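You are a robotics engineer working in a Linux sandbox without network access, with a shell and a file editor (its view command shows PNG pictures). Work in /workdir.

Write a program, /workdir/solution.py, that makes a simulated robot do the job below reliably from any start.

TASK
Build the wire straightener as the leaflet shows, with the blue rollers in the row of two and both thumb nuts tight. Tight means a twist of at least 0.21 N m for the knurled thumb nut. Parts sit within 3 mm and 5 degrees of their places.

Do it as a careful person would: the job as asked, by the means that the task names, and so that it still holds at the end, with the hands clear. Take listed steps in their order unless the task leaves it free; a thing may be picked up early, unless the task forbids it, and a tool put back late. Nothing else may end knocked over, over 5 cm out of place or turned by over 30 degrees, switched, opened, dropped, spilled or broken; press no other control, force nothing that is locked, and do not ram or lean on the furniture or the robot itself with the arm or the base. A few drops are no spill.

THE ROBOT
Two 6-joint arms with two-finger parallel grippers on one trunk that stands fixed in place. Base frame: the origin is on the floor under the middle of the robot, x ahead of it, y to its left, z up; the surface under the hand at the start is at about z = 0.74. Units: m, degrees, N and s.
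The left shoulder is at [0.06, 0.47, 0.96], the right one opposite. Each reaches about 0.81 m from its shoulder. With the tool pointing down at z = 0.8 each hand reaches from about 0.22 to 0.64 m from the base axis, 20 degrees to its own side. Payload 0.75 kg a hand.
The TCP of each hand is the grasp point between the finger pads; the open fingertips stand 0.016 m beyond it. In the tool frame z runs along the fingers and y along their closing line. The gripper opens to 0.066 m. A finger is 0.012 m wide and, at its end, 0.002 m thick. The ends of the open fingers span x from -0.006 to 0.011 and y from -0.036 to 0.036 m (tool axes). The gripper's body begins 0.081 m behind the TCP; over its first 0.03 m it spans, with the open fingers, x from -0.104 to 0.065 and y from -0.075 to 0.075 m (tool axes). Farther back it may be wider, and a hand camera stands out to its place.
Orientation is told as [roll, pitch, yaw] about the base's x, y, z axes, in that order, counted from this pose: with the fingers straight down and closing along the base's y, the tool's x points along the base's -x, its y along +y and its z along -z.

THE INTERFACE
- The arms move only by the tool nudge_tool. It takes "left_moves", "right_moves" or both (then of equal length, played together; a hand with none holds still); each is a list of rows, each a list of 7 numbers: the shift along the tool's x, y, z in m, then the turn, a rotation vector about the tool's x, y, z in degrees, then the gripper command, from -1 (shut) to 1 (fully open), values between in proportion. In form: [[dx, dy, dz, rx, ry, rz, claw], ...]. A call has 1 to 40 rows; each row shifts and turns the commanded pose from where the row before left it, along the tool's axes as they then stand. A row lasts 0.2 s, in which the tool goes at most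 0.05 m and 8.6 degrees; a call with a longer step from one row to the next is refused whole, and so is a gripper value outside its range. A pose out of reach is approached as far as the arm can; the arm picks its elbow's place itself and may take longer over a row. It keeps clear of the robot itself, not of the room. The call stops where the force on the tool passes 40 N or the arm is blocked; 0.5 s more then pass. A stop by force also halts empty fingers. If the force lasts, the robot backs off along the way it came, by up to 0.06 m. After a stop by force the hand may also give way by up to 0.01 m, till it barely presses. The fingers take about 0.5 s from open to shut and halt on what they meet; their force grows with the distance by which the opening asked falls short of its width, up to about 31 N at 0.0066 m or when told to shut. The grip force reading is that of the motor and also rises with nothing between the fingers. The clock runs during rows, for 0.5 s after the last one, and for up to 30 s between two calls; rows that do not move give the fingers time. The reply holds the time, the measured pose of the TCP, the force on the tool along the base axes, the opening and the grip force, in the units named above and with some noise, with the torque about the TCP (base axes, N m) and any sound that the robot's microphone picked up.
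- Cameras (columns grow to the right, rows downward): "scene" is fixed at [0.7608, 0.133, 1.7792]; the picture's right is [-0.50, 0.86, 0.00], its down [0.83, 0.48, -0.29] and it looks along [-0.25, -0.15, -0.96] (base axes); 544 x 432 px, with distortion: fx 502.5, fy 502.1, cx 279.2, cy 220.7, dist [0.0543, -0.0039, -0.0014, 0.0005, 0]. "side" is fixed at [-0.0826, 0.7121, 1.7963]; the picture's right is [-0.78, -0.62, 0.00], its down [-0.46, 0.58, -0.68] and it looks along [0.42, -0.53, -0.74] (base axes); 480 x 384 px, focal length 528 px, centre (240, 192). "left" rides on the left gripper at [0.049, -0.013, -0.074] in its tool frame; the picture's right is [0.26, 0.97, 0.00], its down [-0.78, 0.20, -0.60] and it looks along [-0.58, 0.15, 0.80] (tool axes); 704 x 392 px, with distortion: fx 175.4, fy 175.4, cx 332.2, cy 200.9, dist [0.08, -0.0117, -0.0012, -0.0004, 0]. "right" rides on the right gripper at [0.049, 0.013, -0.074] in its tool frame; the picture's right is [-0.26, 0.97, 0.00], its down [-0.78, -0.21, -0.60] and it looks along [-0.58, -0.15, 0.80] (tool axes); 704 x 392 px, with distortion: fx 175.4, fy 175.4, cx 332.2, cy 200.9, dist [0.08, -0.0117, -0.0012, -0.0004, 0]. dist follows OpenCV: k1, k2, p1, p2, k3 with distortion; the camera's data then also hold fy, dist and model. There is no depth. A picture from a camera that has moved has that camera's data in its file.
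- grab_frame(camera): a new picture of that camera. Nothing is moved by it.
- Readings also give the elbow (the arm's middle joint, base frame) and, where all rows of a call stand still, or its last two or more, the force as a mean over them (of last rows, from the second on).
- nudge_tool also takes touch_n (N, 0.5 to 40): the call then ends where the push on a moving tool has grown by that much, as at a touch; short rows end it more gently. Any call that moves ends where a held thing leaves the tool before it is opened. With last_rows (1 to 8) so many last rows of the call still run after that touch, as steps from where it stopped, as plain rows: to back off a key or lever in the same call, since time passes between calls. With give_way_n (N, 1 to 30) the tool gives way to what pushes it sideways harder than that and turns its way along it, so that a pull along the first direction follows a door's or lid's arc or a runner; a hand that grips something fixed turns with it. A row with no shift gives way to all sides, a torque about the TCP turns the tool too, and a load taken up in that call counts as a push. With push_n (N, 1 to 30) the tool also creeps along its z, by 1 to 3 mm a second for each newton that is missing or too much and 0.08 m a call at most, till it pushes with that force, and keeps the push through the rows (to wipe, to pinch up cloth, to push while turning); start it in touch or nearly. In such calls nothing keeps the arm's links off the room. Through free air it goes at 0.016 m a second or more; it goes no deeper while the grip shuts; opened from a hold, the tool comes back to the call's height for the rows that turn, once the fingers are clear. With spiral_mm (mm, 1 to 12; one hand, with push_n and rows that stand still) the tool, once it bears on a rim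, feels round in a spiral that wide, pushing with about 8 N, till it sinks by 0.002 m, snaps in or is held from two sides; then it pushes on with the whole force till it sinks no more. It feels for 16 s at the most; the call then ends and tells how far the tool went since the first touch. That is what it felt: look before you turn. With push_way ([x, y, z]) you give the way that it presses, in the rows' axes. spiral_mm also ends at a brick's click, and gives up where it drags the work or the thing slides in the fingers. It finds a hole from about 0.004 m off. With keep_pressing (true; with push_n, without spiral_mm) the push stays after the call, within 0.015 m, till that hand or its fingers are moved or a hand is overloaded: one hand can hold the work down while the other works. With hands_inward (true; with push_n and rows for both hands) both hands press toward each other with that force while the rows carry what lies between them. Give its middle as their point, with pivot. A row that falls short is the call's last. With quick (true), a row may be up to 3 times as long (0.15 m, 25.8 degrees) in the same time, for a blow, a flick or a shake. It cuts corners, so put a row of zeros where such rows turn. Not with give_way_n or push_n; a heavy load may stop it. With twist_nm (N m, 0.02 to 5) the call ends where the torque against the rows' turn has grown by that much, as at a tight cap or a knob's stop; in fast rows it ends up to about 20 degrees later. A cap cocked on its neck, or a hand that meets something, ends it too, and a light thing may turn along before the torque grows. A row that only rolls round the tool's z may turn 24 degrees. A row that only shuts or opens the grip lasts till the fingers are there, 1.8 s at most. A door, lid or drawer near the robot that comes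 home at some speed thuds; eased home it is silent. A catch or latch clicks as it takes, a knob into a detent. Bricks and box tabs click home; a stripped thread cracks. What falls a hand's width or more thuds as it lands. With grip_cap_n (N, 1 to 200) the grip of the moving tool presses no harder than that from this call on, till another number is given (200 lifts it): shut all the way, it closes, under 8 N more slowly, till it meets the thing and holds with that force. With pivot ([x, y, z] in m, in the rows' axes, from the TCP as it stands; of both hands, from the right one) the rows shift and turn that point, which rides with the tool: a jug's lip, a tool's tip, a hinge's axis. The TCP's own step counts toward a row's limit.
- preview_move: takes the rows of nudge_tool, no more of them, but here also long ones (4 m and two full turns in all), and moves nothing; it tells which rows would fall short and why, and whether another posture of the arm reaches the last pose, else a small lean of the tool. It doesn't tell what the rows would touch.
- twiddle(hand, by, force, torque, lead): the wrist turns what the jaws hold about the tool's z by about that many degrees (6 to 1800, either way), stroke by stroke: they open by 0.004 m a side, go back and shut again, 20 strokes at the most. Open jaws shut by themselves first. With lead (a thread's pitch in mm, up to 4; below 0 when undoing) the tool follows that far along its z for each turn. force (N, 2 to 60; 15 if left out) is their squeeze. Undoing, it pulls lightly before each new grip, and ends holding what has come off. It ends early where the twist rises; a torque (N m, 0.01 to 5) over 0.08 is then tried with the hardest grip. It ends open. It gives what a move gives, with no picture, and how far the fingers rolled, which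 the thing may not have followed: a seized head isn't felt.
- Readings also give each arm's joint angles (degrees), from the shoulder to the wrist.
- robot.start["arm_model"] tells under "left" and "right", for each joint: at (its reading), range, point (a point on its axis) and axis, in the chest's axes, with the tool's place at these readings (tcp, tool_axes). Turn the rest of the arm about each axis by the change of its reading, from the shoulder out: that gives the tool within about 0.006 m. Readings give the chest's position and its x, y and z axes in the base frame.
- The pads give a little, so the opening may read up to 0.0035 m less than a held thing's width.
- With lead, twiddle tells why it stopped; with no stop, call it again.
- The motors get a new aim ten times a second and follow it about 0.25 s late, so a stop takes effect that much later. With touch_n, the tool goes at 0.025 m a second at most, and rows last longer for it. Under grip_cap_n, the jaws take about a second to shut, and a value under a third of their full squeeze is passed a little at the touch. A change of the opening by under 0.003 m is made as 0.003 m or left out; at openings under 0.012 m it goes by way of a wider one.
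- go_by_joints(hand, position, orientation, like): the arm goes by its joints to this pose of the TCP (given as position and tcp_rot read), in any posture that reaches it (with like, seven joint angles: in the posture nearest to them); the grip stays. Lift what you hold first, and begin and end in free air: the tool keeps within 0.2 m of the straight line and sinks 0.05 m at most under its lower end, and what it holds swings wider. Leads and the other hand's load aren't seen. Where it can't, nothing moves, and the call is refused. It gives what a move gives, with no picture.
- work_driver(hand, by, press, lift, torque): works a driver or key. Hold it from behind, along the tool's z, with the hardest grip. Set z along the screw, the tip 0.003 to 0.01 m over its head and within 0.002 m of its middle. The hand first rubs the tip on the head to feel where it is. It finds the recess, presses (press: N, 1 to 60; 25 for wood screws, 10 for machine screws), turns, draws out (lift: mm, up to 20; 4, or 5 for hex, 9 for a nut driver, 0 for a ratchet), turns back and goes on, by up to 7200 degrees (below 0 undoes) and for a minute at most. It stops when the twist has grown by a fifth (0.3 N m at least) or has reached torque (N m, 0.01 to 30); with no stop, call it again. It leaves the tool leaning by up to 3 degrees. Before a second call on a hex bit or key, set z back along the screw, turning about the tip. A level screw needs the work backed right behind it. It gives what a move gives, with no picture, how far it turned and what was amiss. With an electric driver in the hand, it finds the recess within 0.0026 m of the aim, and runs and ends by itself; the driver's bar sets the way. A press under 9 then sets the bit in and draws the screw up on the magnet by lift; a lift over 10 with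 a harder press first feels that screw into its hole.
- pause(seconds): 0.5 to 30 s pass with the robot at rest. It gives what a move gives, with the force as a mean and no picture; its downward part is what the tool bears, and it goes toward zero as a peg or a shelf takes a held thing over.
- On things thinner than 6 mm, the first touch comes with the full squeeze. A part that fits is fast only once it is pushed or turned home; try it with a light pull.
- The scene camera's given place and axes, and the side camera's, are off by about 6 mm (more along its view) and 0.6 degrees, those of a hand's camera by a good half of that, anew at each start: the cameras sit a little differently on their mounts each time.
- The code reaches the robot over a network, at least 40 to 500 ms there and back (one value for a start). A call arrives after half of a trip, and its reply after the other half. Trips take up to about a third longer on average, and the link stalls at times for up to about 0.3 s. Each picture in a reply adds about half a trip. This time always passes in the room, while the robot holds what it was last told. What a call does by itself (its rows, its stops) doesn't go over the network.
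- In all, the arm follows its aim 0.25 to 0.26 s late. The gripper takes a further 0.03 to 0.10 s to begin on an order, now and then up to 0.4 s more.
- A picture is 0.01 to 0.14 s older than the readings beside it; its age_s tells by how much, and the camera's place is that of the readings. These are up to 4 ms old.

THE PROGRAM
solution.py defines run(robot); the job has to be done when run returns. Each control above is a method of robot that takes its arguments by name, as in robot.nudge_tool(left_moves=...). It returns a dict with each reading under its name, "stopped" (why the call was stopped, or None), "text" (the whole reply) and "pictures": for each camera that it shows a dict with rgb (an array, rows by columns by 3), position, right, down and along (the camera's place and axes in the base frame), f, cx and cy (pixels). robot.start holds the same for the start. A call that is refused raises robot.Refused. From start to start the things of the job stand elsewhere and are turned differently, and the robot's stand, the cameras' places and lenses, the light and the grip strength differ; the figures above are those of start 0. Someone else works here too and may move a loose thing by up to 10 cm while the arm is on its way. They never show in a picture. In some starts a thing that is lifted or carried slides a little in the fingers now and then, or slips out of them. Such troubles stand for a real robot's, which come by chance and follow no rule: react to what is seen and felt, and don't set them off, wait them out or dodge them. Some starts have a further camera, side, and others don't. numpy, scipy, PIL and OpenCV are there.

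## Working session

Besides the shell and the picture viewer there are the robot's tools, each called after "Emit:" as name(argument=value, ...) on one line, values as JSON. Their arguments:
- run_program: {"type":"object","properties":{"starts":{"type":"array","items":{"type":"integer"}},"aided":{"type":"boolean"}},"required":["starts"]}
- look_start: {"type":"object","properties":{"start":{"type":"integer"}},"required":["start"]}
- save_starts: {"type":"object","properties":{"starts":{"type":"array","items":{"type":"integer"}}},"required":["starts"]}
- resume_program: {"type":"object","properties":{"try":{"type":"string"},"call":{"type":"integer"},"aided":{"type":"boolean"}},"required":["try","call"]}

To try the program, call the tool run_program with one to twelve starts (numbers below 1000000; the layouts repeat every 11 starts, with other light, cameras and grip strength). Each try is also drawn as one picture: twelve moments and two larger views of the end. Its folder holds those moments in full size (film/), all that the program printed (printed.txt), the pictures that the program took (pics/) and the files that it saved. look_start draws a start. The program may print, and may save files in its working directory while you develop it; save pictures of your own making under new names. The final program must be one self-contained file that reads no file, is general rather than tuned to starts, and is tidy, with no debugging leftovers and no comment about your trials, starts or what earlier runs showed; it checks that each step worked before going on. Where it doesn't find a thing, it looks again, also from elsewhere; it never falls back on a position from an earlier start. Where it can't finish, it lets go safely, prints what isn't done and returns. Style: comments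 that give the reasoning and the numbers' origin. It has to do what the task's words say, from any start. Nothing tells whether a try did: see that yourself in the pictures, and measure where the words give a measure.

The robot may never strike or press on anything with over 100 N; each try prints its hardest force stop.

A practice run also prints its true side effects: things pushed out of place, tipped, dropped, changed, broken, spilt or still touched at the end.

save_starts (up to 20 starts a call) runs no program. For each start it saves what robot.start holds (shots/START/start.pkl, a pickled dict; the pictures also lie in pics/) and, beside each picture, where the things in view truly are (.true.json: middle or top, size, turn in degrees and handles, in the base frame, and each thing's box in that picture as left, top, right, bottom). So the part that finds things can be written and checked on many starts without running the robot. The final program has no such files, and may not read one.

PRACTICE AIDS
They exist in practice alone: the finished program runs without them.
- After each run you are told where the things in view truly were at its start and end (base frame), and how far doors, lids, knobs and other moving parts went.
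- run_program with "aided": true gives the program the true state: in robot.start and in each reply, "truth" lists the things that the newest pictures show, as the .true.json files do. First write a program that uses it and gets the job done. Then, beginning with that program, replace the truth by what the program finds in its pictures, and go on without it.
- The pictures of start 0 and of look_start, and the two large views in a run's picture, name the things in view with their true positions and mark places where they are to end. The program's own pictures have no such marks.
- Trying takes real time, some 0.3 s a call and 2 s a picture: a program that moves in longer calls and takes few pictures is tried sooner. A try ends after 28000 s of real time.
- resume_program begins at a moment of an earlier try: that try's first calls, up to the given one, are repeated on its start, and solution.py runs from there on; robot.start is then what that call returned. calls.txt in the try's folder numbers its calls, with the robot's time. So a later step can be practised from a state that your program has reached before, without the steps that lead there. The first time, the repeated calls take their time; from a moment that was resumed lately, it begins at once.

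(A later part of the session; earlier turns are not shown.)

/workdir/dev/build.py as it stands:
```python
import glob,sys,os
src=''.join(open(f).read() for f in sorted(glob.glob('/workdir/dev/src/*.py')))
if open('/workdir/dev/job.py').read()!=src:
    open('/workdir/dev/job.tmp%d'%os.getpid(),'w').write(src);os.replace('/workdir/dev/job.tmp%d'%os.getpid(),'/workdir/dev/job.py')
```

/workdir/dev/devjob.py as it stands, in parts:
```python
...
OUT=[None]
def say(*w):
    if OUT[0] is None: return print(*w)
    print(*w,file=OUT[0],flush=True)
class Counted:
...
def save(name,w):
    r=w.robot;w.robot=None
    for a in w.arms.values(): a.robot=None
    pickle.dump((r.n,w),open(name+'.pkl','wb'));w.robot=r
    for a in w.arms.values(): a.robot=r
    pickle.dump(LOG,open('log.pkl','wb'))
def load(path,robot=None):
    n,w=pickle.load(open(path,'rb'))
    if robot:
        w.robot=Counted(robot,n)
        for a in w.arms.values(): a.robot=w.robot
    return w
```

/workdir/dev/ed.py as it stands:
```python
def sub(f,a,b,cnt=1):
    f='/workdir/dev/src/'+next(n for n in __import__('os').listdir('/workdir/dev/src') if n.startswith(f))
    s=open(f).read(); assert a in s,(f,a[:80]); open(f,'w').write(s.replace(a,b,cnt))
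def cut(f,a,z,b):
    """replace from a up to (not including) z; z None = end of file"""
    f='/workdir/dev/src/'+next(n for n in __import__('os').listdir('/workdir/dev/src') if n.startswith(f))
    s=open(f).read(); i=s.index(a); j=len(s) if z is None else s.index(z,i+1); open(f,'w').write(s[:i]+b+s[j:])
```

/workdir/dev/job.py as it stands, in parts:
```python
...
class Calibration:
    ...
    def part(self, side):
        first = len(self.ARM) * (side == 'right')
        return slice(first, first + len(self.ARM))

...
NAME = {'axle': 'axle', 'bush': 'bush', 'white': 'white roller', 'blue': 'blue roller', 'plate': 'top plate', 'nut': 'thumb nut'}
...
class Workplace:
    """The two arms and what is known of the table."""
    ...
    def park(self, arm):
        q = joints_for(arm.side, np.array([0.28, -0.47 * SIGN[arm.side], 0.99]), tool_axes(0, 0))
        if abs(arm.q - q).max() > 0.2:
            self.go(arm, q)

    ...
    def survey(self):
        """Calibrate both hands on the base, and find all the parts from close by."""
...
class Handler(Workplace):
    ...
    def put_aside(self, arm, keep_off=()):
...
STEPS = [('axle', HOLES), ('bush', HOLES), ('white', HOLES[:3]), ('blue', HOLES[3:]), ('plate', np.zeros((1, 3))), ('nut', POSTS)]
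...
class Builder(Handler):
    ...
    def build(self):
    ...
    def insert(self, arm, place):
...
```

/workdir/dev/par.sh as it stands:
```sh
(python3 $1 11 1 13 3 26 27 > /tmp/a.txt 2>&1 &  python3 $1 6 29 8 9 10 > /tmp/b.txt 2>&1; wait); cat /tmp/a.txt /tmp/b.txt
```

```bash
cd /workdir/dev; cat src/h_build.py; cat p1.py util.py r3.py
```

```text
# ============================================================================ taking up and putting down

Plan = namedtuple('Plan', 'cost side hold part stance direct', defaults=(np.inf,) + (None,) * 5)
SPARE_ROOM = {'left': np.array([0.34, 0.22, TABLE]), 'right': np.array([0.34, -0.26, TABLE])}


class Handler(Workplace):
    """Takes parts up, puts them aside and tows the base."""

    def seat_stance(self, side, hold, seat):
        if by_its_ends(hold) or abs(slant_of(hold)) > (6 if hold.kind == 'nut' else 66):
            return Stance()
        return stance(side, hold, seat.raised(0.002), width_of(hold) + 0.006, self.things(), carrying=True)

    def plan(self, parts, seat=None):
        """The cheapest way to take one of the parts, for that seat or else to put it aside."""
        options = []
        for side in SIGN:
            for hold in holds(parts[0].kind):
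                direct = self.seat_stance(side, head_up(hold), seat).cost if seat else np.inf
                detour = detour_cost(head_up(hold))
                # Held far from its middle, the plate would sag in the fingers.
                sag = (hold.kind == 'plate') * (norm(hold.p - PAD) / 0.02) ** 2
                options.append((min(direct, detour) + sag + (slant_of(head_up(hold)) / 90) ** 2, side, hold, direct < detour))
        best = Plan()
        for onward, side, hold, direct in sorted(options, key=lambda option: option[0]):
            for part in parts if onward < best.cost else ():
                pose = stance(side, hold, part, width_of(hold) + 0.01, self.things(but=part))
                if onward + pose.cost < best.cost:
                    best = Plan(onward + pose.cost, side, hold, part, pose, direct)
        return best

    def doubt(self, part):
        """Forget the part and look closely at where it was."""
        self.loose.remove(part)
        if part.kind == 'plate':
            return self.measure_plate(part)
        self.look_around(part.p, 0.03)
        if not any(norm(other.p - part.p) < 0.03 for other in self.loose if other.kind == part.kind):
            self.false_finds[part.kind].append(part.p)
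            if part.sure:               # it was there, so it has been moved
                self.look_around(part.p, 0.13)

    def take(self, parts, seat=None):
        """Take one of the parts up and give the plan for that; None if a closer look came first."""
        plan = self.plan(parts, seat)
        part = plan.part or min(parts, key=lambda part: part.sure)
        self.note('plan', part.kind, part.p * 1e3, deg(part.tilt), part.sure, plan.cost, plan.side, plan.hold and slant_of(plan.hold), plan.direct)
        if not part.sure:
            return self.doubt(part)
        if not plan.part:
            return self.make_room(parts)
        arm, opening = self.arms[plan.side], width_of(plan.hold) + 0.01
        arm.open_to(opening)
        self.travel(arm, plan.stance.p + 0.035 * EZ, plan.stance.R)
        # Seen from the posture of the grasp, the errors of the arm's model all but cancel.
        seen = self.seen_again(part, [arm.look()])
        if seen.score < 0.75:
            return self.doubt(part)
        self.loose[self.loose.index(part)] = seen
        pose = stance(arm.side, plan.hold, seen, opening, self.things(but=seen), [plan.stance.spin])
        if pose.cost == np.inf or norm(seen.p - part.p) > 0.008:
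            return None
        over = pose.p + 0.023 * EZ
        arm.play(arm.path_to(over, pose.R, 0.01) + arm.path_to(pose.p, pose.R, 0.007, (over, pose.R)))
        arm.settle(pose.p, pose.R, 0.0012, 2)
        hold = seen.inside(*arm.pose)
        arm.grip(0)
        self.note('gripped', arm.gap * 1e3, (hold.p - plan.hold.p) * 1e3)
        if not -0.0045 < arm.gap - width_of(plan.hold) < 0.007:
            arm.grip(opening)
            seen.sure = False
            raise Miss(f'the fingers missed the {NAME[part.kind]}', seen.p)
        arm.held = squeezed(hold)
        self.loose.remove(seen)
        return plan

    def make_room(self, parts):
        """None of the parts can be taken: put aside the nearest neighbour that can."""
        near = sorted((min(norm(other.p - part.p) for part in parts), k) for k, other in enumerate(self.loose)
                      if other.kind not in (parts[0].kind, 'plate'))
        for other in [self.loose[k] for distance, k in near if distance < 0.08]:
            if self.plan([other]).part:
                return self.clear_away(other)
        for part in parts:
            part.sure = False
        raise Miss(f'the {NAME[parts[0].kind]} is out of reach', parts[0].p)

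    def clear_away(self, part, keep_off=()):
        plan = self.take([part])
        if plan:
            self.put_aside(self.arms[plan.side], keep_off)

    def free_spots(self, side, keep_off):
        """Places on the bare table near the arm, the roomiest first."""
        spots = (SPARE_ROOM[side] + lattice(np.arange(-0.06, 0.061, 0.03), np.arange(-0.12, 0.181, 0.03), [0.01])).reshape(-1, 3)
        room = np.min([thing.distance(spots) for thing in self.things() + list(keep_off)], 0)
        return spots[np.argsort(0.15 * norm(spots - SPARE_ROOM[side], axis=1) - np.minimum(room, 0.07))[:6]]

    def put_down_options(self, side, hold, spot):
        """The cost and tool pose of each way to put the part down there, and how it will then rest."""
        things, gap = self.things(), width_of(hold) + 0.008
        if stands_up(hold, slack=4):
            part = Thing(hold.kind, spot, rz(np.pi / 2)).resting_on(TABLE)
            righted = hold.at(hold.p, ry(-rad(tilt_left(hold)) * (hold.kind != 'axle')) @ hold.R)
            pose = stance(side, righted, part.raised(0.003), gap, things, carrying=True)
            yield pose.cost, pose, part
        elif hold.kind != 'plate':
            for way in rad(np.arange(0, 360, 20)):
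                part = Thing(hold.kind, spot, rz(way) @ ry(rad(RESTING[hold.kind][1]))).resting_on(TABLE)
                pose = stance(side, hold, part.raised(0.003), gap, things, carrying=True)
                # Lay it so that it can be stood up from the next hold.
                onward = [detour_cost(head_up(then)) + stance(side, then, part, width_of(then) + 0.01, things).cost
                          for then in holds(hold.kind) if pose.cost < np.inf and stands_up(head_up(then))]
                yield pose.cost + min(onward + [20]), pose, part

    def put_aside(self, arm, keep_off=()):
        for spot in self.free_spots(arm.side, keep_off):
            cost, pose, part = min(self.put_down_options(arm.side, arm.held, spot), key=lambda option: option[0])
            if cost < np.inf:
                break
        else:
            raise Trouble(f'there is no room to put the {NAME[arm.held.kind]} down')
        self.travel(arm, pose.p + 0.025 * EZ, pose.R)
        self.check_hold(arm, arm.look())
        p = pose.p + EZ * (TABLE - arm.held.carried(pose.p, pose.R).foot)
        arm.line(p, pose.R, 0.006, touching=True)
        if arm.load.foot > TABLE + 0.001:
            arm.line(p - 0.001 * EZ, pose.R, 0.003, touching=True)
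        part = part.at(np.r_[arm.load.p[:2], part.p[2]], part.R)
        self.note('aside', part.kind, part.p * 1e3, deg(arm.load.tilt), (arm.load.foot - TABLE) * 1e3)
        part.sure = True
        arm.let_go()
        self.loose.append(part)
        arm.line(p + 0.04 * EZ, pose.R, 0.01)

    def check_hold(self, arm, view):
        """Measure how the part sits in the fingers; it may have slid."""
        R = view.tool[1]
        axes = np.kron(np.eye(2), R)
        load, fits = arm.held.carried(*view.tool), []
        for slide in (1, 3):
            prior = axes @ np.diag(np.r_[0.0015 * slide, 0.0006, 0.001 * slide, rad([0.7, 2 * slide, 0.7])] ** 2) @ axes.T
            seen = load.nudged(locate(load, [view], prior)[0])
            fits.append((quality(seen, [view])[0] - 0.03 * slide, seen))
            if fits[0][0] > 0.55:
                break
        edges, seen = max(fits, key=lambda fit: fit[0])
        hold = seen.inside(*view.tool)
        self.note('hold', edges, (hold.p - arm.held.p) * 1e3, deg(turn_of(hold.R @ arm.held.R.T)))
        if edges > 0.3:
            arm.held = hold

    # ------------------------------------------------------------------------ towing

    def plan_tow(self):
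        """The best way to pull the base by one of its posts to where both hands can work on it."""
        base, options = self.base, []
        goals = lattice(np.arange(0.285, 0.48, 0.015), np.arange(-0.2, 0.08, 0.015), [DECK]).reshape(-1, 1, 1, 3)
        t, bows = np.linspace(0, 1, 17)[:, None], np.linspace(-1.2, 1.2, 7)[:, None, None]
        for end, post in enumerate(self.posts):
            chord = goals - post.p
            ways = (post.p + t * chord + t * (1 - t) * bows * np.cross(EZ, chord)).reshape(-1, len(t), 3)
            backs, steps = towed(unit(base.p - post.p), ways), np.diff(ways, axis=1)
            pushed = (unit(steps) * backs[:, 1:]).sum(2).max(1)         # a pushed trailer jackknifes
            costs = 4 * awkwardness(ways[:, -1] + 0.094 * backs[:, -1], backs[:, -1]) + 3 * norm(steps, axis=2).sum(1)
            bent = 1 - (unit(steps[:, 0]) * unit(steps[:, -1])).sum(1)
            costs += np.where((pushed > 0.35) | (ways[..., 0].min(1) < 0.28), np.inf, bent / 2)
            options += [(costs[k], end, ways[k], backs[k]) for k in np.argsort(costs)[:150] if costs[k] < np.inf]
        outline, best = base.shape.skin[base.shape.skin[:, 2] == 0][::5] - 0.005 * EZ, (np.inf,)
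        parts = [part for part in self.loose if part.kind != 'plate']
        for cost, end, way, backs in sorted(options, key=lambda option: option[0]):
            if cost > best[0]:
                break
            poses = [base.at(p + 0.094 * back, rz(azimuth(back) + np.pi * end)) for p, back in zip(way[::2], backs[::2])]
            # What lies close by at the start is in the way only if the base comes closer still.
            swept = np.array([pose.world(outline) for pose in poses])
            for thing in self.trays + self.fixtures[1:2]:
                gaps = thing.distance(swept).min(1)
                cost += (max(min(gaps[0], 0.012) - gaps.min(), 0) / 0.008) ** 2
            gaps = np.array([pose.distance(np.reshape([np.r_[part.p[:2], 0.75] for part in parts], (-1, 3))) for pose in poses])
            in_the_way = [part for part, gap in zip(parts, gaps.T) if gap.min() < min(gap[0] - 0.004, part.shape.radius + 0.012)]
            cost += 1.2 * len(in_the_way)
            post = Thing('post', way[0], rz(azimuth(way[len(way) // 2] - way[0])))
            for side, slant in itertools.product(SIGN, (0, 15, 28)) if cost < best[0] else ():
                # The pads' faces take the pull, so the fingers close along it.
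                pose = stance(side, across('post', slant), post, 0.036, self.things(), rad([90, 70, 110, -90, -70, -110]))
                if pose.cost < np.inf:
                    total = cost + pose.cost / 2 + reach_cost(side, pose.p + way[-1] - way[0], pose.R) + (side == 'right') / 2
                    if total < best[0]:
                        best = total, self.arms[side], pose, way, poses, in_the_way
        if best[0] == np.inf:
            raise Trouble('the base cannot be brought within reach')
        self.note('tow', best[0], best[1].side, best[3][0] * 1e3, best[3][-1] * 1e3, best[4][-1].p * 1e3, deg(azimuth(best[4][-1].R[:, 0])), awkwardness(best[4][-1].p, best[4][-1].R[:, 0]), [part.kind for part in best[5]])
        return best[1:]

    def tow(self, arm, pose, way):
        arm.open_to(0.036)
        self.travel(arm, pose.p + 0.05 * EZ, pose.R)
        base = self.sight(arm.look(), 'base')
        if not base:
            return
        error = min(base.world(POSTS) - way[0], key=norm)
        points = pose.p + way - way[0] + error * np.linspace(1, 0, len(way))[:, None]
        arm.line(points[0], pose.R, 0.012)
        arm.grip(0)
        # Under the base's drag the soft joints trail by several degrees: lead them by what they trail.
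        lead = np.zeros(6)
        for point in np.r_[points[1:], points[-1:]]:
            goal = self.cal.joints(arm.side, point, pose.R)
            p, R = chain(arm.side, goal + lead)[:2]
            aim = joints_for(arm.side, np.maximum(p, [NEAREST_X, -1, 0]), R)
            if arm.gap < 0.008 or not arm.play([(arm.aim + aim) / 2, aim], touching=True):
                break
            lead = aim - goal + 0.6 * (goal - arm.q)
            self.note('towing', (arm.pose[0] - point) * 1e3, deg(lead), arm.gap * 1e3)
        arm.let_go()
        arm.grip(0.04)

    def bring_base_near(self):
        """Where it starts, neither hand can stand upright over both posts, as turning a nut needs."""
        for _ in range(8):
            if awkwardness(self.base.p, self.base.R[:, 0]) < 1:
                return
            arm, pose, way, poses, in_the_way = self.plan_tow()
            if in_the_way:
                self.clear_away(in_the_way[0], poses)
            else:
                self.tow(arm, pose, way)
                self.find_base_again()
                other = next(arm for arm in self.arms.values() if arm is not self.nearest_arm(self.base.p))
                self.calibrate(other)
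        raise Trouble('the base could not be brought within reach')


# ============================================================================ building

# The height of each part's middle over the base's top, and the heights over that seat at which
# its bore or pin meets a rim on the way down.
SEATS = {'axle': (0.0105, (0.012,)), 'bush': (0.014, (0.029, 0.02)), 'white': (0.015, (0.026, 0.017)),
         'blue': (0.015, (0.026, 0.017)), 'plate': (0.0275, (0.0175, 0.009)), 'nut': (0.038, (0.011,))}
# The leaflet's steps.
STEPS = [('axle', HOLES), ('bush', HOLES), ('white', HOLES[:3]), ('blue', HOLES[3:]), ('plate', np.zeros((1, 3))), ('nut', POSTS)]
# Side steps for feeling a part onto its place: a sunflower pattern out to 3 mm.
SIDE_STEPS = 0.0007 * np.sqrt(np.arange(18))[:, None] * heading(2.4 * np.arange(18))


class Builder(Handler):

    def open_places(self):
        """The places of the first unfinished step, the farthest from the hand first so that it never reaches over a part."""
        for kind, spots in STEPS:
            done = [part.p for part in self.fitted if part.kind == kind]
            places = [Thing(kind, spot + SEATS[kind][0] * EZ) for spot in spots if all(norm((p - spot)[:2]) > 0.01 for p in done)]
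            if places:
                shoulder = SHOULDER['left' if kind in ('axle', 'bush') else 'right']
                return sorted(places, key=lambda place: -norm(self.base.world(place.p) - shoulder))
        return []

    def build(self):
        failures = 0
        while self.open_places():
            self.note('checkpoint')
            count = len(self.fitted)
            try:
                self.bring_base_near()
                self.fit(self.open_places()[0])
            except Miss as miss:
                self.note('MISS', miss, miss.where * 1e3)
                self.recover(miss.where)
            failures = 0 if len(self.fitted) > count else failures + 1
            if failures > 14:
                raise Trouble(f'a {NAME[self.open_places()[0].kind]} would not go into its place')

    def recover(self, where):
        for arm in self.arms.values():
            if arm.held:
                self.put_aside(arm)
        self.look_around(where, 0.12)

    def fit(self, place):
        """One move toward getting a part of that kind to its place."""
        parts = [part for part in self.loose if part.kind == place.kind]
        if not parts:
            return self.search(place.kind)
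        plan = self.take(parts, place.carried(self.base.p, self.base.R))
        if plan and plan.direct:
            self.insert(self.arms[plan.side], place)
        elif plan:
            self.put_aside(self.arms[plan.side])

    def line_up(self, arm, place):
        """Hover over the place until one picture has both the held part and the base where they should be.

        Gives the seat and the tool's axes for it.
        """
        above = (SEATS[place.kind][1][0] + 0.012) * EZ
        seat = place.carried(self.base.p, self.base.R)
        pose = self.seat_stance(arm.side, arm.held, seat)
        if pose.cost == np.inf:
            raise Miss(f'the {NAME[place.kind]} lies badly in the fingers', seat.p)
        R = pose.R
        self.travel(arm, seat.p + above - R @ arm.held.p, R)
        for _ in range(4):
            view = arm.look()
            self.check_hold(arm, view)
            base = self.sight(view, 'base')
            if not base:
                self.put_aside(arm)
                self.find_base_again()
                return None
            seat, load = place.carried(base.p, base.R), arm.load
            if place.kind == 'plate':
                R = seat.R @ arm.held.R.T
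            else:
                R = turn_onto(R @ arm.held.R[:, 2], EZ) @ R
            self.note('hover', (load.p - seat.p - above) * 1e3, deg(load.tilt))
            if norm((load.p - seat.p)[:2]) < 0.004 and norm(turn_of(R @ arm.pose[1].T)) < rad(4):
                break
            arm.line(seat.p + above - R @ arm.held.p, R, 0.006)
        return seat, R

    def lower(self, arm, seat, R):
        """Feel the part down past each rim: a few mm of command beyond a rim press only some 6 N."""
        def move(height, aside, step, touching=False):
            arm.line(seat.p + aside + height * EZ - R @ arm.held.p, R, step, touching)
            return arm.load.p - seat.p

        for rim in SEATS[seat.kind][1]:
            for aside in SIDE_STEPS:
                move(rim + 0.003, aside, 0.005)
                arm.settle(seat.p + aside + (rim + 0.003) * EZ - R @ arm.held.p, R, 0.0008, 2)
                before = arm.load.p - seat.p
                at = move(rim - 0.006, aside, 0.003, True)
                self.note('peck', rim * 1e3, before * 1e3, at * 1e3)
                if at[2] < rim - 0.003:
                    break
            else:
                return False
        for deeper in (0.002, 0.005, 0.008):
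            at = move(-deeper, at * [1, 1, 0], 0.004, True)
            self.note('down', at * 1e3)
            if at[2] < 0.0015:
                break
        return True

    def insert(self, arm, place):
        for _ in range(2):
            lined_up = self.line_up(arm, place)
            if not lined_up:
                return
            if place.kind == 'nut':
                return self.screw_on(arm, place, *lined_up)
            if self.lower(arm, *lined_up):
                break
        else:
            raise Miss(f'the {NAME[place.kind]} did not go on', lined_up[0].p)
        arm.let_go()
        p, R = arm.pose
        arm.line(p + 0.05 * EZ, R, 0.012)
        self.check_seated(arm, place)

    def check_seated(self, arm, place):
        """Count the part as fitted if a picture has it on its seat; stuck higher up, it is loose again."""
        view = arm.look()
        base = self.sight(view, 'base') or self.base
        seat, others = place.carried(base.p, base.R), self.built + [base] * (place.kind != 'axle')
        heights = np.arange(0, SEATS[place.kind][1][0] + 0.002, 0.002)
        moves = np.pad(lattice(*[np.linspace(-0.001, 0.001, 3)] * 2).reshape(-1, 2), ((0, 0), (0, 4)))
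        raised = [seat.raised(z) for z in heights]
        scores = [match(part, [view], moves, 0.8, others, 29).max() for part in raised]
        part = raised[int(np.argmax(scores))]
        part = part.nudged(fit_edges(part, [view], spread(0.0006, 0.001, 1, 0.3), [2, 2], others)[0])
        edges, colour = quality(part, [view], others)
        self.note('seated', part.kind, (part.p - seat.p) * 1e3, deg(part.tilt), edges, colour, np.round(scores, 2))
        if edges < 0.3:
            raise Miss(f'the {NAME[place.kind]} is not on its seat', seat.p)
        if part.p[2] - seat.p[2] < 0.004:
            self.fitted.append(place)
        else:
            part.sure = True
            self.loose.append(part)

    def screw_on(self, arm, place, seat, R):
        top = SEATS['nut'][1][0]
        p = seat.p + (top + 0.003) * EZ - R @ arm.held.p
        arm.line(p, R, 0.005)
        arm.settle(p, R, 0.0006, 3)
        arm.line(p - 0.007 * EZ, R, 0.002, touching=True)
        self.note('on post', (arm.load.p - seat.p) * 1e3, arm.held.p * 1e3)
        hold, arm.held = arm.held, None
        for _ in range(6):
            arm.take(self.robot.twiddle(hand=arm.side, by=1080, force=20, torque=0.3, lead=1.25))
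            arm.aim = arm.q.copy()
            self.note('twiddle', (hold.carried(*arm.pose).p - seat.p) * 1e3, deg(arm.q[5]), arm.gap * 1e3, arm.stopped, arm.text[-400:].split('chest axes')[-1])
            if arm.stopped:
                break
        arm.grip(0.04)
        p, R = arm.pose
        arm.line(p + 0.05 * EZ, R, 0.012)
        self.check_seated(arm, place)
from util import *
def dry(s):
    w=load(f'../runs/015_start{s}/surveyed.pkl');w.robot=Off();out=[];w.note=lambda *a:out.append(' '.join(map(devjob.fmt,a)));t0=time.time()
    w.loose=[p if p.kind=='plate' else p.resting_on(min((TABLE,DECK,DECK-.012)[:2+(p.kind=='axle' and p.upright)],key=lambda l:abs(l-p.foot))) for p in w.loose]
    def aside(plan,keep=()):
        w.loose.remove(plan.part);hold=squeezed(plan.hold)
        for spot in w.free_spots(plan.side,keep):
            cost,pose,part=min(w.put_down_options(plan.side,hold,spot),key=lambda o:o[0])
            if cost<np.inf: break
        w.loose.append(part);return '>%.1f%s'%(cost,'' if part.upright else '@%.0f'%deg(wrap(azimuth(part.R[:,2])-bearing(plan.side,spot)-np.pi)))
    def tell(plan): return '%s%.0f:%s%s%.1f'%(plan.part.kind[:2],deg(plan.part.tilt),plan.side[0].upper(),'E/' if by_its_ends(plan.hold) else '%.0f/'%slant_of(plan.hold),plan.cost)
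    for k in range(5):
        if awkwardness(w.base.p,w.base.R[:,0])<1: break
        try: arm,pose,way,poses,block=w.plan_tow()
        except Trouble as e: out.append(str(e));break
        if block:
            plan=w.plan(block[:1]);out.append(tell(plan)+aside(plan,poses) if plan.part else 'STUCK')
        else: w.cal.set_mark('base',poses[-1],.001,1)
    line=[]
    for k in range(30):
        if not w.open_places(): break
        place=w.open_places()[0];parts=[p for p in w.loose if p.kind==place.kind];plan=w.plan(parts,place.carried(w.base.p,w.base.R))
        if not plan.part: line.append('STUCK %s %s %.0f'%(place.kind,parts[0].p*1e3,deg(parts[0].tilt)));w.loose.remove(parts[0]);w.fitted.append(place);continue
        if plan.direct: w.loose.remove(plan.part);w.fitted.append(place);line.append(tell(plan) if plan.cost>3 or plan.part.tilt>.3 or place.kind in('plate',) else '.')
        else: line.append(tell(plan)+aside(plan))
    print('start',s,'%.0fs'%(time.time()-t0));print('  '+'\n  '.join(out+[' '.join(line)]))
for s in map(int,sys.argv[1:]): dry(s)
import os,sys,json,glob,pickle,time
sys.path.insert(0,'/workdir');sys.path.insert(0,'/workdir/dev')
import build
from job import *
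from mont import mont
np.set_printoptions(suppress=True,linewidth=200,precision=2)
def picture(png):
    d=json.load(open(png[:-4]+'.json'));d['rgb']=cv2.imread(png)[...,::-1].copy();return d
def draw(view,things,box=None,s=3,size=50,others=(),gamma=.75):
    if box is None:
        u=view.pixel(things[0].p).astype(int);box=(u[0]-size,u[1]-size,u[0]+size,u[1]+size)
    M=np.array([[s,0,-box[0]*s],[0,s,-box[1]*s]],float)
    im=cv2.warpAffine(np.ascontiguousarray(view.rgb[...,::-1]),M,(int((box[2]-box[0])*s),int((box[3]-box[1])*s)),flags=cv2.INTER_CUBIC)
    im=(255*(im/255.)**gamma).astype(np.uint8)
    for t in things:
        X,T=visible_edges(t,view,others)
        for u in (view.pixel(X)-box[:2])*s:
            if 0<=u[0]<im.shape[1]-1 and 0<=u[1]<im.shape[0]-1: im[int(u[1]):int(u[1])+2,int(u[0]):int(u[0])+2]=(255,0,255)
    return im
def label(im,t,y=12): cv2.putText(im,str(t),(2,y),0,.42,(0,255,255),1);return im
def old_views(run,pkl):
    import core
    old=pickle.load(open(pkl,'rb'))[0];cal=Calibration();cal.x,cal.P=old.x.copy(),old.P.copy();cal.x[[12,40]]+=.001
    L=[l for l in pickle.load(open(f'/workdir/runs/{run}/log.pkl','rb')) if l['kind']=='pic']
    F=sorted(f for f in glob.glob(f'/workdir/runs/{run}/pics/*.png') if not os.path.basename(f).startswith('000'))[-len(L):]
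    V=[]
    for l,f in zip(L,F):
        v=View(picture(f),l['side'],l['gap']).place(cal);v.tag,v.name,v.truth=l['tag'],os.path.basename(f)[:3],l['truth'];V.append(v)
    return cal,V
import devjob
from devjob import load
np.set_printoptions(suppress=True,linewidth=200,precision=1)
class Off:
    n=0;t=0
def views_of(run,cal=None,keep=lambda l:True):
    L=pickle.load(open(f'/workdir/runs/{run}/log.pkl','rb'));F=sorted(f for f in glob.glob(f'/workdir/runs/{run}/pics/*.png') if not os.path.basename(f).startswith('000') and f.endswith(('left.png','right.png')))
    V=[]
    for l,f in zip(L,F[-len(L):]):
        if not keep(l): continue
        c=cal
        if c is None: c=Calibration();c.x=l['x']
        v=View(picture(f),l['side'],l['gap']).place(c);v.n,v.truth,v.file,v.logged=l['n'],l['truth'],f,l;V.append(v)
    return V
KIND={'steel axle':'axle','flanged bronze bush':'bush','white guide roller':'white','blue guide roller':'blue','straightener base':'base'}
STARTS=[11,1,13,3,26,27,6,29,8,9,10]
from util import *
def replay(s,review=True):
    run=f'015_start{s}';o=load(f'../runs/{run}/overview.pkl');w=Builder.__new__(Builder);w.__dict__.update(o.__dict__)
    w.robot=Off();w.log=[];w.note=lambda *a:w.log.append(a);w.false_finds={k:[] for k in COUNT}
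    for t in w.fixtures: t.score=1;t.sure=False
    V=views_of(run,w.cal);N={v.n:v for v in V};b0=w.base.p;y0=azimuth(w.base.R[:,0])
    for n in (5,7,9,11,13): w.sight(N[n],'base',n==5)
    shift=np.r_[w.base.p-b0,0,0,0]
    w.fixtures[1:]=[t.nudged(shift) for t in w.fixtures[1:]]
    for side in SIGN: w.cal.set_mark(side,w.cal.mark(side).nudged(shift),.005,1.5)
    plate=w.plate.nudged(shift);vs=[N[n].place(w.cal) for n in (43,45)]
    for prior in (spread(0.006, 0.001, .3, 2), spread(0.002, 0.001, .3, 1)):
        plate = right_way_round(plate.nudged(locate(plate, vs, prior)[0]), vs)
    w.pq=quality(plate,vs),quality(plate.at(plate.p,plate.R@rz(np.pi)),vs)[0];w.plate=plate;plate.sure=True;w.loose=[plate]
    for v in V:
        if v.n in (48,50,52,54,56): w.sight(v,'base')
        elif v.n>13 and not 38<v.n<46: w.sight(v,v.side)
    T={}
    for v in V:
        for t in v.truth: T[t['name'],tuple(t['centre'])]=t
    T=list(T.values());tb=[t for t in T if 'base' in t['name']][0];w.off=w.base.p-np.r_[tb['centre'][:2],DECK];w.T=[t for t in T if t is not tb];w.tb=tb
    if review: w.review({'right':[v for v in V if 13<v.n<38],'left':[v for v in V if v.n>46]})
    return w,V
if __name__=='__main__':
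  import resource
  for s in map(int,sys.argv[1:]):
    t0=time.time();w,V=replay(s);T,off=w.T,w.off
    print('start',s,'%.0fs %dMB'%(time.time()-t0,resource.getrusage(0).ru_maxrss/1e3),'yaw %.0f/%s'%(deg(azimuth(w.base.R[:,0])),w.tb['yaw']),'plate',w.plate.p*1e3,'%.1f %.2f %.2f / %.2f'%(deg(w.plate.tilt),*w.pq[0],w.pq[1]),'nuts',[(t.p*1e3,round(deg(t.tilt)),"%.2f"%t.score) for t in w.loose if t.kind=='nut']);used=set()
    for part in w.loose:
        if part.kind in('nut','plate'): continue
        k=min(range(len(T)),key=lambda k:norm(T[k]['centre']+off-part.p));t=T[k];d=(part.p-t['centre']-off)*1e3;tilt=deg(part.tilt)
        ok=KIND[t['name']]==part.kind and norm(d)<10
        if ok: used.add(k)
        bad=ok and (abs(tilt-t['tilt'])>8 and abs(180-tilt-t['tilt'])>8 or part.kind in('axle','bush') and abs(tilt-t['tilt'])>8)
        if not ok or bad or norm(d)>6 or part.score<1: print('  ',part.kind,part.p*1e3,'d%.0f'%norm(d),'%.0f/%s %.2f'%(tilt,t['tilt'] if ok else '-',part.score))
    m=[(KIND[t['name']],t['centre'],t['tilt']) for k,t in enumerate(T) if k not in used]
    if m: print('   missed',m)
    del w.note;w.robot=None
    for a in w.arms.values(): a.robot=None
    pickle.dump((0,w),open(f'../runs/015_start{s}/surveyed.pkl','wb'))
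```

```bash
cd /workdir/dev; cat build.py; cat > src/i_run.py <<'EOF'
def run(robot):
    builder = Builder(robot)
    try:
        builder.survey()
        builder.build()
    except (Trouble, Miss, robot.Refused) as trouble:
        print(f'Stopped: {trouble}.')
    builder.finish()
EOF
python3 - <<'EOF'
from ed import *
sub('h_','''    def recover(self, where):''','''    def finish(self):
        """Put down whatever is still held, take the hands away and tell what is left to do."""
        for arm in self.arms.values():
            try:
                if arm.held:
                    self.put_aside(arm)
                self.park(arm)
            except (Trouble, Miss, self.robot.Refused) as trouble:
                print(f'The {arm.side} hand was not cleared: {trouble}.')
        left = {kind: len(spots) - sum(part.kind == kind for part in self.fitted) for kind, spots in STEPS}
        undone = ', '.join(f'{count} x {NAME[kind]}' for kind, count in left.items() if count)
        print(f'Not fitted: {undone}.' if undone else 'The straightener is built and both thumb nuts are tight.')

    def recover(self, where):''')
EOF
cat >> devjob.py <<'EOF'
def note(self,*w):
    if w[0]=='checkpoint':
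        save('cp%d'%self.robot.n,self);say('== cp',self.robot.n,'t%.0f'%self.robot.t,'fitted',len(self.fitted),'cpu %.0f'%time.process_time());return
    say('%d t%.0f'%(self.robot.n,self.robot.t),*map(fmt,w))
Workplace.note=note
def devrun(robot,resume=None,stop=None):
    import traceback
    OUT[0]=open('notes.txt','w')
    w=load(resume,robot) if resume else Builder(Counted(robot))
    if resume:
        for a in w.arms.values(): a.claw=a.claw
    if stop:
        op=Builder.open_places
        Builder.open_places=lambda self:[] if len(self.fitted)>=stop else op(self)
    try:
        if not resume: w.survey()
        w.build()
    except (Trouble,Miss,robot.Refused) as e: print('Stopped:',e);say('STOPPED',e,traceback.format_exc()[-600:])
    except Exception as e: print('CRASH',traceback.format_exc()[-500:]);say(traceback.format_exc());save('end',w);return
    w.finish();save('end',w)
EOF
cat > ../solution.py <<'EOF'
import sys
sys.path.insert(0,'/workdir/dev')
from devjob import *
def run(robot):
    devrun(robot)
EOF
python3 build.py; python3 -c "import devjob"; sh par.sh p1.py | cut -c1-330
```

```text
import glob,sys,os
src=''.join(open(f).read() for f in sorted(glob.glob('/workdir/dev/src/*.py')))
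if open('/workdir/dev/job.py').read()!=src:
    open('/workdir/dev/job.tmp%d'%os.getpid(),'w').write(src);os.replace('/workdir/dev/job.tmp%d'%os.getpid(),'/workdir/dev/job.py')
start 11 5s
  tow 2.93 left [480.8  80.4 758. ] [285.  10. 758.] [371.6 -26.7 758. ] -23 0.53 []
  . . . . STUCK axle [675.7 160.5 748. ] 99 . . . . . . . . . . pl2:R-0/1.3 . .
start 1 5s
  tow 3.24 left [474.  -36.7 758. ] [ 285. -155.  758.] [ 368.2 -111.3  758. ] 28 0.50 []
  . . . ax103:L90/16.4>7.9@142 ax99:L63/2.8 ax98:L120/18.5>8.4@102 ax99:L-47/2.6 . . . . . wh39:R36/0.7 . . . . pl1:R-0/1.1 . .
start 13 7s
  tow 6.79 left [457.1  -5.9 758. ] [ 285. -155.  758.] [357.1 -94.7 758. ] 40 0.74 ['blue']
  bl0:R-0/7.0>0.2
  tow 5.59 left [457.1  -5.9 758. ] [ 285. -155.  758.] [357.1 -94.7 758. ] 40 0.74 []
  . . . . . . . bu98:L75/10.8>0.5 . bu100:L75/11.1>0.5 . bu99:L120/18.0>7.7@102 bu100:L-47/2.2 . . . . . pl0:R-0/1.5 . .
start 3 6s
  tow 3.73 left [466.2 -34.3 758. ] [ 285. -140.  758.] [ 375.7 -115.5  758. ] -165 0.69 []
  . . . . STUCK axle [596.3  70.1 748. ] 99 . bu101:L-47/2.8 bu0:L-36/3.3 bu0:L-36/3.5 bu99:L-105/17.3>7.5@102 bu100:L-47/2.3 . . . . . pl2:R-0/1.1 . .
start 26 7s
  tow 6.35 left [582.5  52.2 758. ] [ 285. -155.  758.] [328.9 -71.9 758. ] 62 0.77 ['white']
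  wh1:R12/7.5>0.5
  tow 5.15 left [582.5  52.2 758. ] [ 285. -155.  758.] [328.9 -71.9 758. ] 62 0.77 []
  . . . ax99:L63/4.1 ax79:L-105/18.5>8.0@102 ax99:L-47/3.4 . . . . bu98:L120/17.7>7.7@102 bu100:L-47/3.0 . . . . . pl2:R-0/1.4 . .
start 27 4s
  tow 3.35 right [ 472.3 -110.7  758. ] [ 285. -170.  758.] [ 368.7 -127.2  758. ] 27 0.52 []
  . . ax93:L-47/3.4 STUCK axle [711.2 363.9 748.4] 101 STUCK axle [571.1  35.3 748.4] 101 . . . bu99:L-47/2.3 bu100:L-47/2.5 . . . . . STUCK plate [ 661.3 -378.9  770.3] 1 . .
start 6 5s
  tow 4.33 left [509. -36. 758.] [ 285. -170.  758.] [343.6 -96.5 758. ] 51 0.53 []
  . . . . . . . . . bu100:L63/2.9 wh39:R24/0.4 . . bl39:R-36/0.7 bl48:R-36/1.2 pl0:R-12/2.0 . .
start 29 5s
  tow 2.95 left [553.6  22.9 758. ] [285.  -5. 758.] [369.7 -45.8 758. ] -26 0.18 []
  . . . ax99:L63/3.0 ax99:L63/3.0 . . . . . . . . . . pl2:R-0/1.9 . .
start 8 5s
  tow 3.28 left [513.1  13.8 758. ] [285. -35. 758.] [374.7 -63.2 758. ] 163 0.37 []
  . . . . ax99:L-47/2.6 . . . bu99:L63/4.3 bu99:R-60/9.9>0.0 . . . . bl43:R-0/2.1 bl92:R75/8.2>1.2 . pl1:R-0/1.1 . .
start 9 6s
  tow 5.27 right [463.8 -20.5 758. ] [ 285. -185.  758.] [ 341.6 -110.   758. ] 53 0.48 ['blue']
  bl0:R-0/7.1>0.2
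  tow 4.07 right [463.8 -20.5 758. ] [ 285. -185.  758.] [ 341.6 -110.   758. ] 53 0.48 []
  . . . . STUCK axle [636.5 181.1 747.9] 98 . . . . . . . . bl46:R-36/1.1 . pl1:R-12/3.1 . .
start 10 6s
  tow 3.27 left [458.7  -3.5 758. ] [ 285. -155.  758.] [ 368.  -110.9  758. ] 28 0.50 []
  . . . . ax99:L120/18.7>8.4@102 ax99:L-47/2.6 . . . . bu100:L75/10.7>0.5 . . . wh89:R-120/6.6>0.8 . . . pl1:R-0/1.2 . .
```

Emit:
run_program(starts=[29,10], aided=true)

```text
start 29: the program ran to its end; ended at 1713 s after 1087 calls; force stops 0; side effects: none; picture: runs/016_start29/film.png
truly, at the start (base frame, m): straightener base middle [0.545, -0.066, 0.77], turned -91.0 degrees; steel axle middle [0.386, 0.261, 0.748], turned -86.0 degrees; flanged bronze bush middle [0.415, 0.156, 0.75], turned 147.0 degrees; white guide roller middle [0.438, -0.227, 0.766], turned 5.0 degrees; steel axle middle [0.42, 0.205, 0.762], turned -58.0 degrees; flanged bronze bush middle [0.565, 0.247, 0.768], turned 154.0 degrees; white guide roller middle [0.445, -0.306, 0.766], turned 87.0 degrees; steel axle middle [0.572, 0.427, 0.748], turned 140.0 degrees; flanged bronze bush middle [0.542, 0.184, 0.768], turned -18.0 degrees; white guide roller middle [0.527, -0.393, 0.766], turned -79.0 degrees; steel axle middle [0.641, 0.229, 0.762], turned -114.0 degrees; flanged bronze bush middle [0.464, 0.132, 0.768], turned 73.0 degrees; blue guide roller middle [0.532, -0.295, 0.766], turned -75.0 degrees; steel axle middle [0.644, 0.33, 0.762], turned 64.0 degrees; flanged bronze bush middle [0.635, 0.11, 0.75], turned 4.0 degrees; blue guide roller middle [0.386, -0.21, 0.748], turned -96.0 degrees
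truly, at the end (base frame, m): straightener base middle [0.363, -0.022, 0.77], turned -28.0 degrees; steel axle middle [0.321, 0.018, 0.768], turned 127.0 degrees; flanged bronze bush middle [0.332, -0.023, 0.772], turned 89.0 degrees; white guide roller middle [0.371, -0.008, 0.773], turned 22.0 degrees; steel axle middle [0.37, -0.008, 0.768], turned -106.0 degrees; flanged bronze bush middle [0.381, -0.049, 0.772], turned 98.0 degrees; white guide roller middle [0.42, -0.034, 0.773], turned 14.0 degrees; steel axle middle [0.331, -0.022, 0.768], turned 71.0 degrees; flanged bronze bush middle [0.42, -0.034, 0.772], turned -15.0 degrees; white guide roller middle [0.321, 0.018, 0.773], turned 57.0 degrees; steel axle middle [0.381, -0.048, 0.768], turned -152.0 degrees; flanged bronze bush middle [0.37, -0.008, 0.772], turned 59.0 degrees; blue guide roller middle [0.381, -0.049, 0.773], turned -37.0 degrees; steel axle middle [0.42, -0.034, 0.768], turned 21.0 degrees; flanged bronze bush middle [0.321, 0.018, 0.772], turned -70.0 degrees; blue guide roller middle [0.332, -0.023, 0.773], turned -79.0 degrees
Stopped: a top plate would not go into its place
Not fitted: 1 x top plate, 2 x thumb nut.

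start 10: the program ran to its end; ended at 1470 s after 705 calls; force stops 0; side effects: none; picture: runs/016_start10/film.png
truly, at the start (base frame, m): straightener base middle [0.548, 0.001, 0.77], turned 0.0 degrees; steel axle middle [0.575, 0.35, 0.768], turned -180.0 degrees; flanged bronze bush middle [0.529, 0.227, 0.768], turned 179.0 degrees; white guide roller middle [0.506, -0.165, 0.748], turned -143.0 degrees; steel axle middle [0.554, 0.106, 0.762], turned -74.0 degrees; flanged bronze bush middle [0.636, 0.399, 0.749], turned -16.0 degrees; white guide roller middle [0.462, -0.285, 0.766], turned 5.0 degrees; steel axle middle [0.537, 0.395, 0.762], turned -23.0 degrees; flanged bronze bush middle [0.483, 0.223, 0.768], turned 7.0 degrees; white guide roller middle [0.529, -0.475, 0.758], turned -178.0 degrees; steel axle middle [0.672, 0.284, 0.748], turned -90.0 degrees; flanged bronze bush middle [0.433, 0.342, 0.768], turned -169.0 degrees; blue guide roller middle [0.537, -0.297, 0.766], turned -76.0 degrees; steel axle middle [0.639, 0.2, 0.762], turned 116.0 degrees; flanged bronze bush middle [0.463, 0.294, 0.768], turned -114.0 degrees; blue guide roller middle [0.436, -0.151, 0.748], turned -69.0 degrees
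truly, at the end (base frame, m): straightener base middle [0.288, -0.062, 0.77], turned 88.0 degrees; steel axle middle [0.271, -0.118, 0.768], turned 164.0 degrees; flanged bronze bush middle [0.271, -0.118, 0.772], turned 177.0 degrees; white guide roller middle [0.273, -0.062, 0.773], turned -145.0 degrees; steel axle middle [0.302, -0.091, 0.768], turned -81.0 degrees; flanged bronze bush middle [0.276, -0.006, 0.772], turned -22.0 degrees; white guide roller middle [0.276, -0.006, 0.773], turned 3.0 degrees; steel axle middle [0.273, -0.062, 0.768], turned -59.0 degrees; flanged bronze bush middle [0.302, -0.091, 0.772], turned -3.0 degrees; white guide roller middle [0.271, -0.118, 0.773], turned 179.0 degrees; steel axle middle [0.275, -0.006, 0.768], turned 169.0 degrees; flanged bronze bush middle [0.305, -0.035, 0.772], turned 98.0 degrees; blue guide roller middle [0.304, -0.035, 0.773], turned 71.0 degrees; steel axle middle [0.304, -0.035, 0.768], turned 36.0 degrees; flanged bronze bush middle [0.273, -0.062, 0.772], turned -175.0 degrees; blue guide roller middle [0.302, -0.09, 0.773], turned -28.0 degrees
The straightener is built and both thumb nuts are tight.
```

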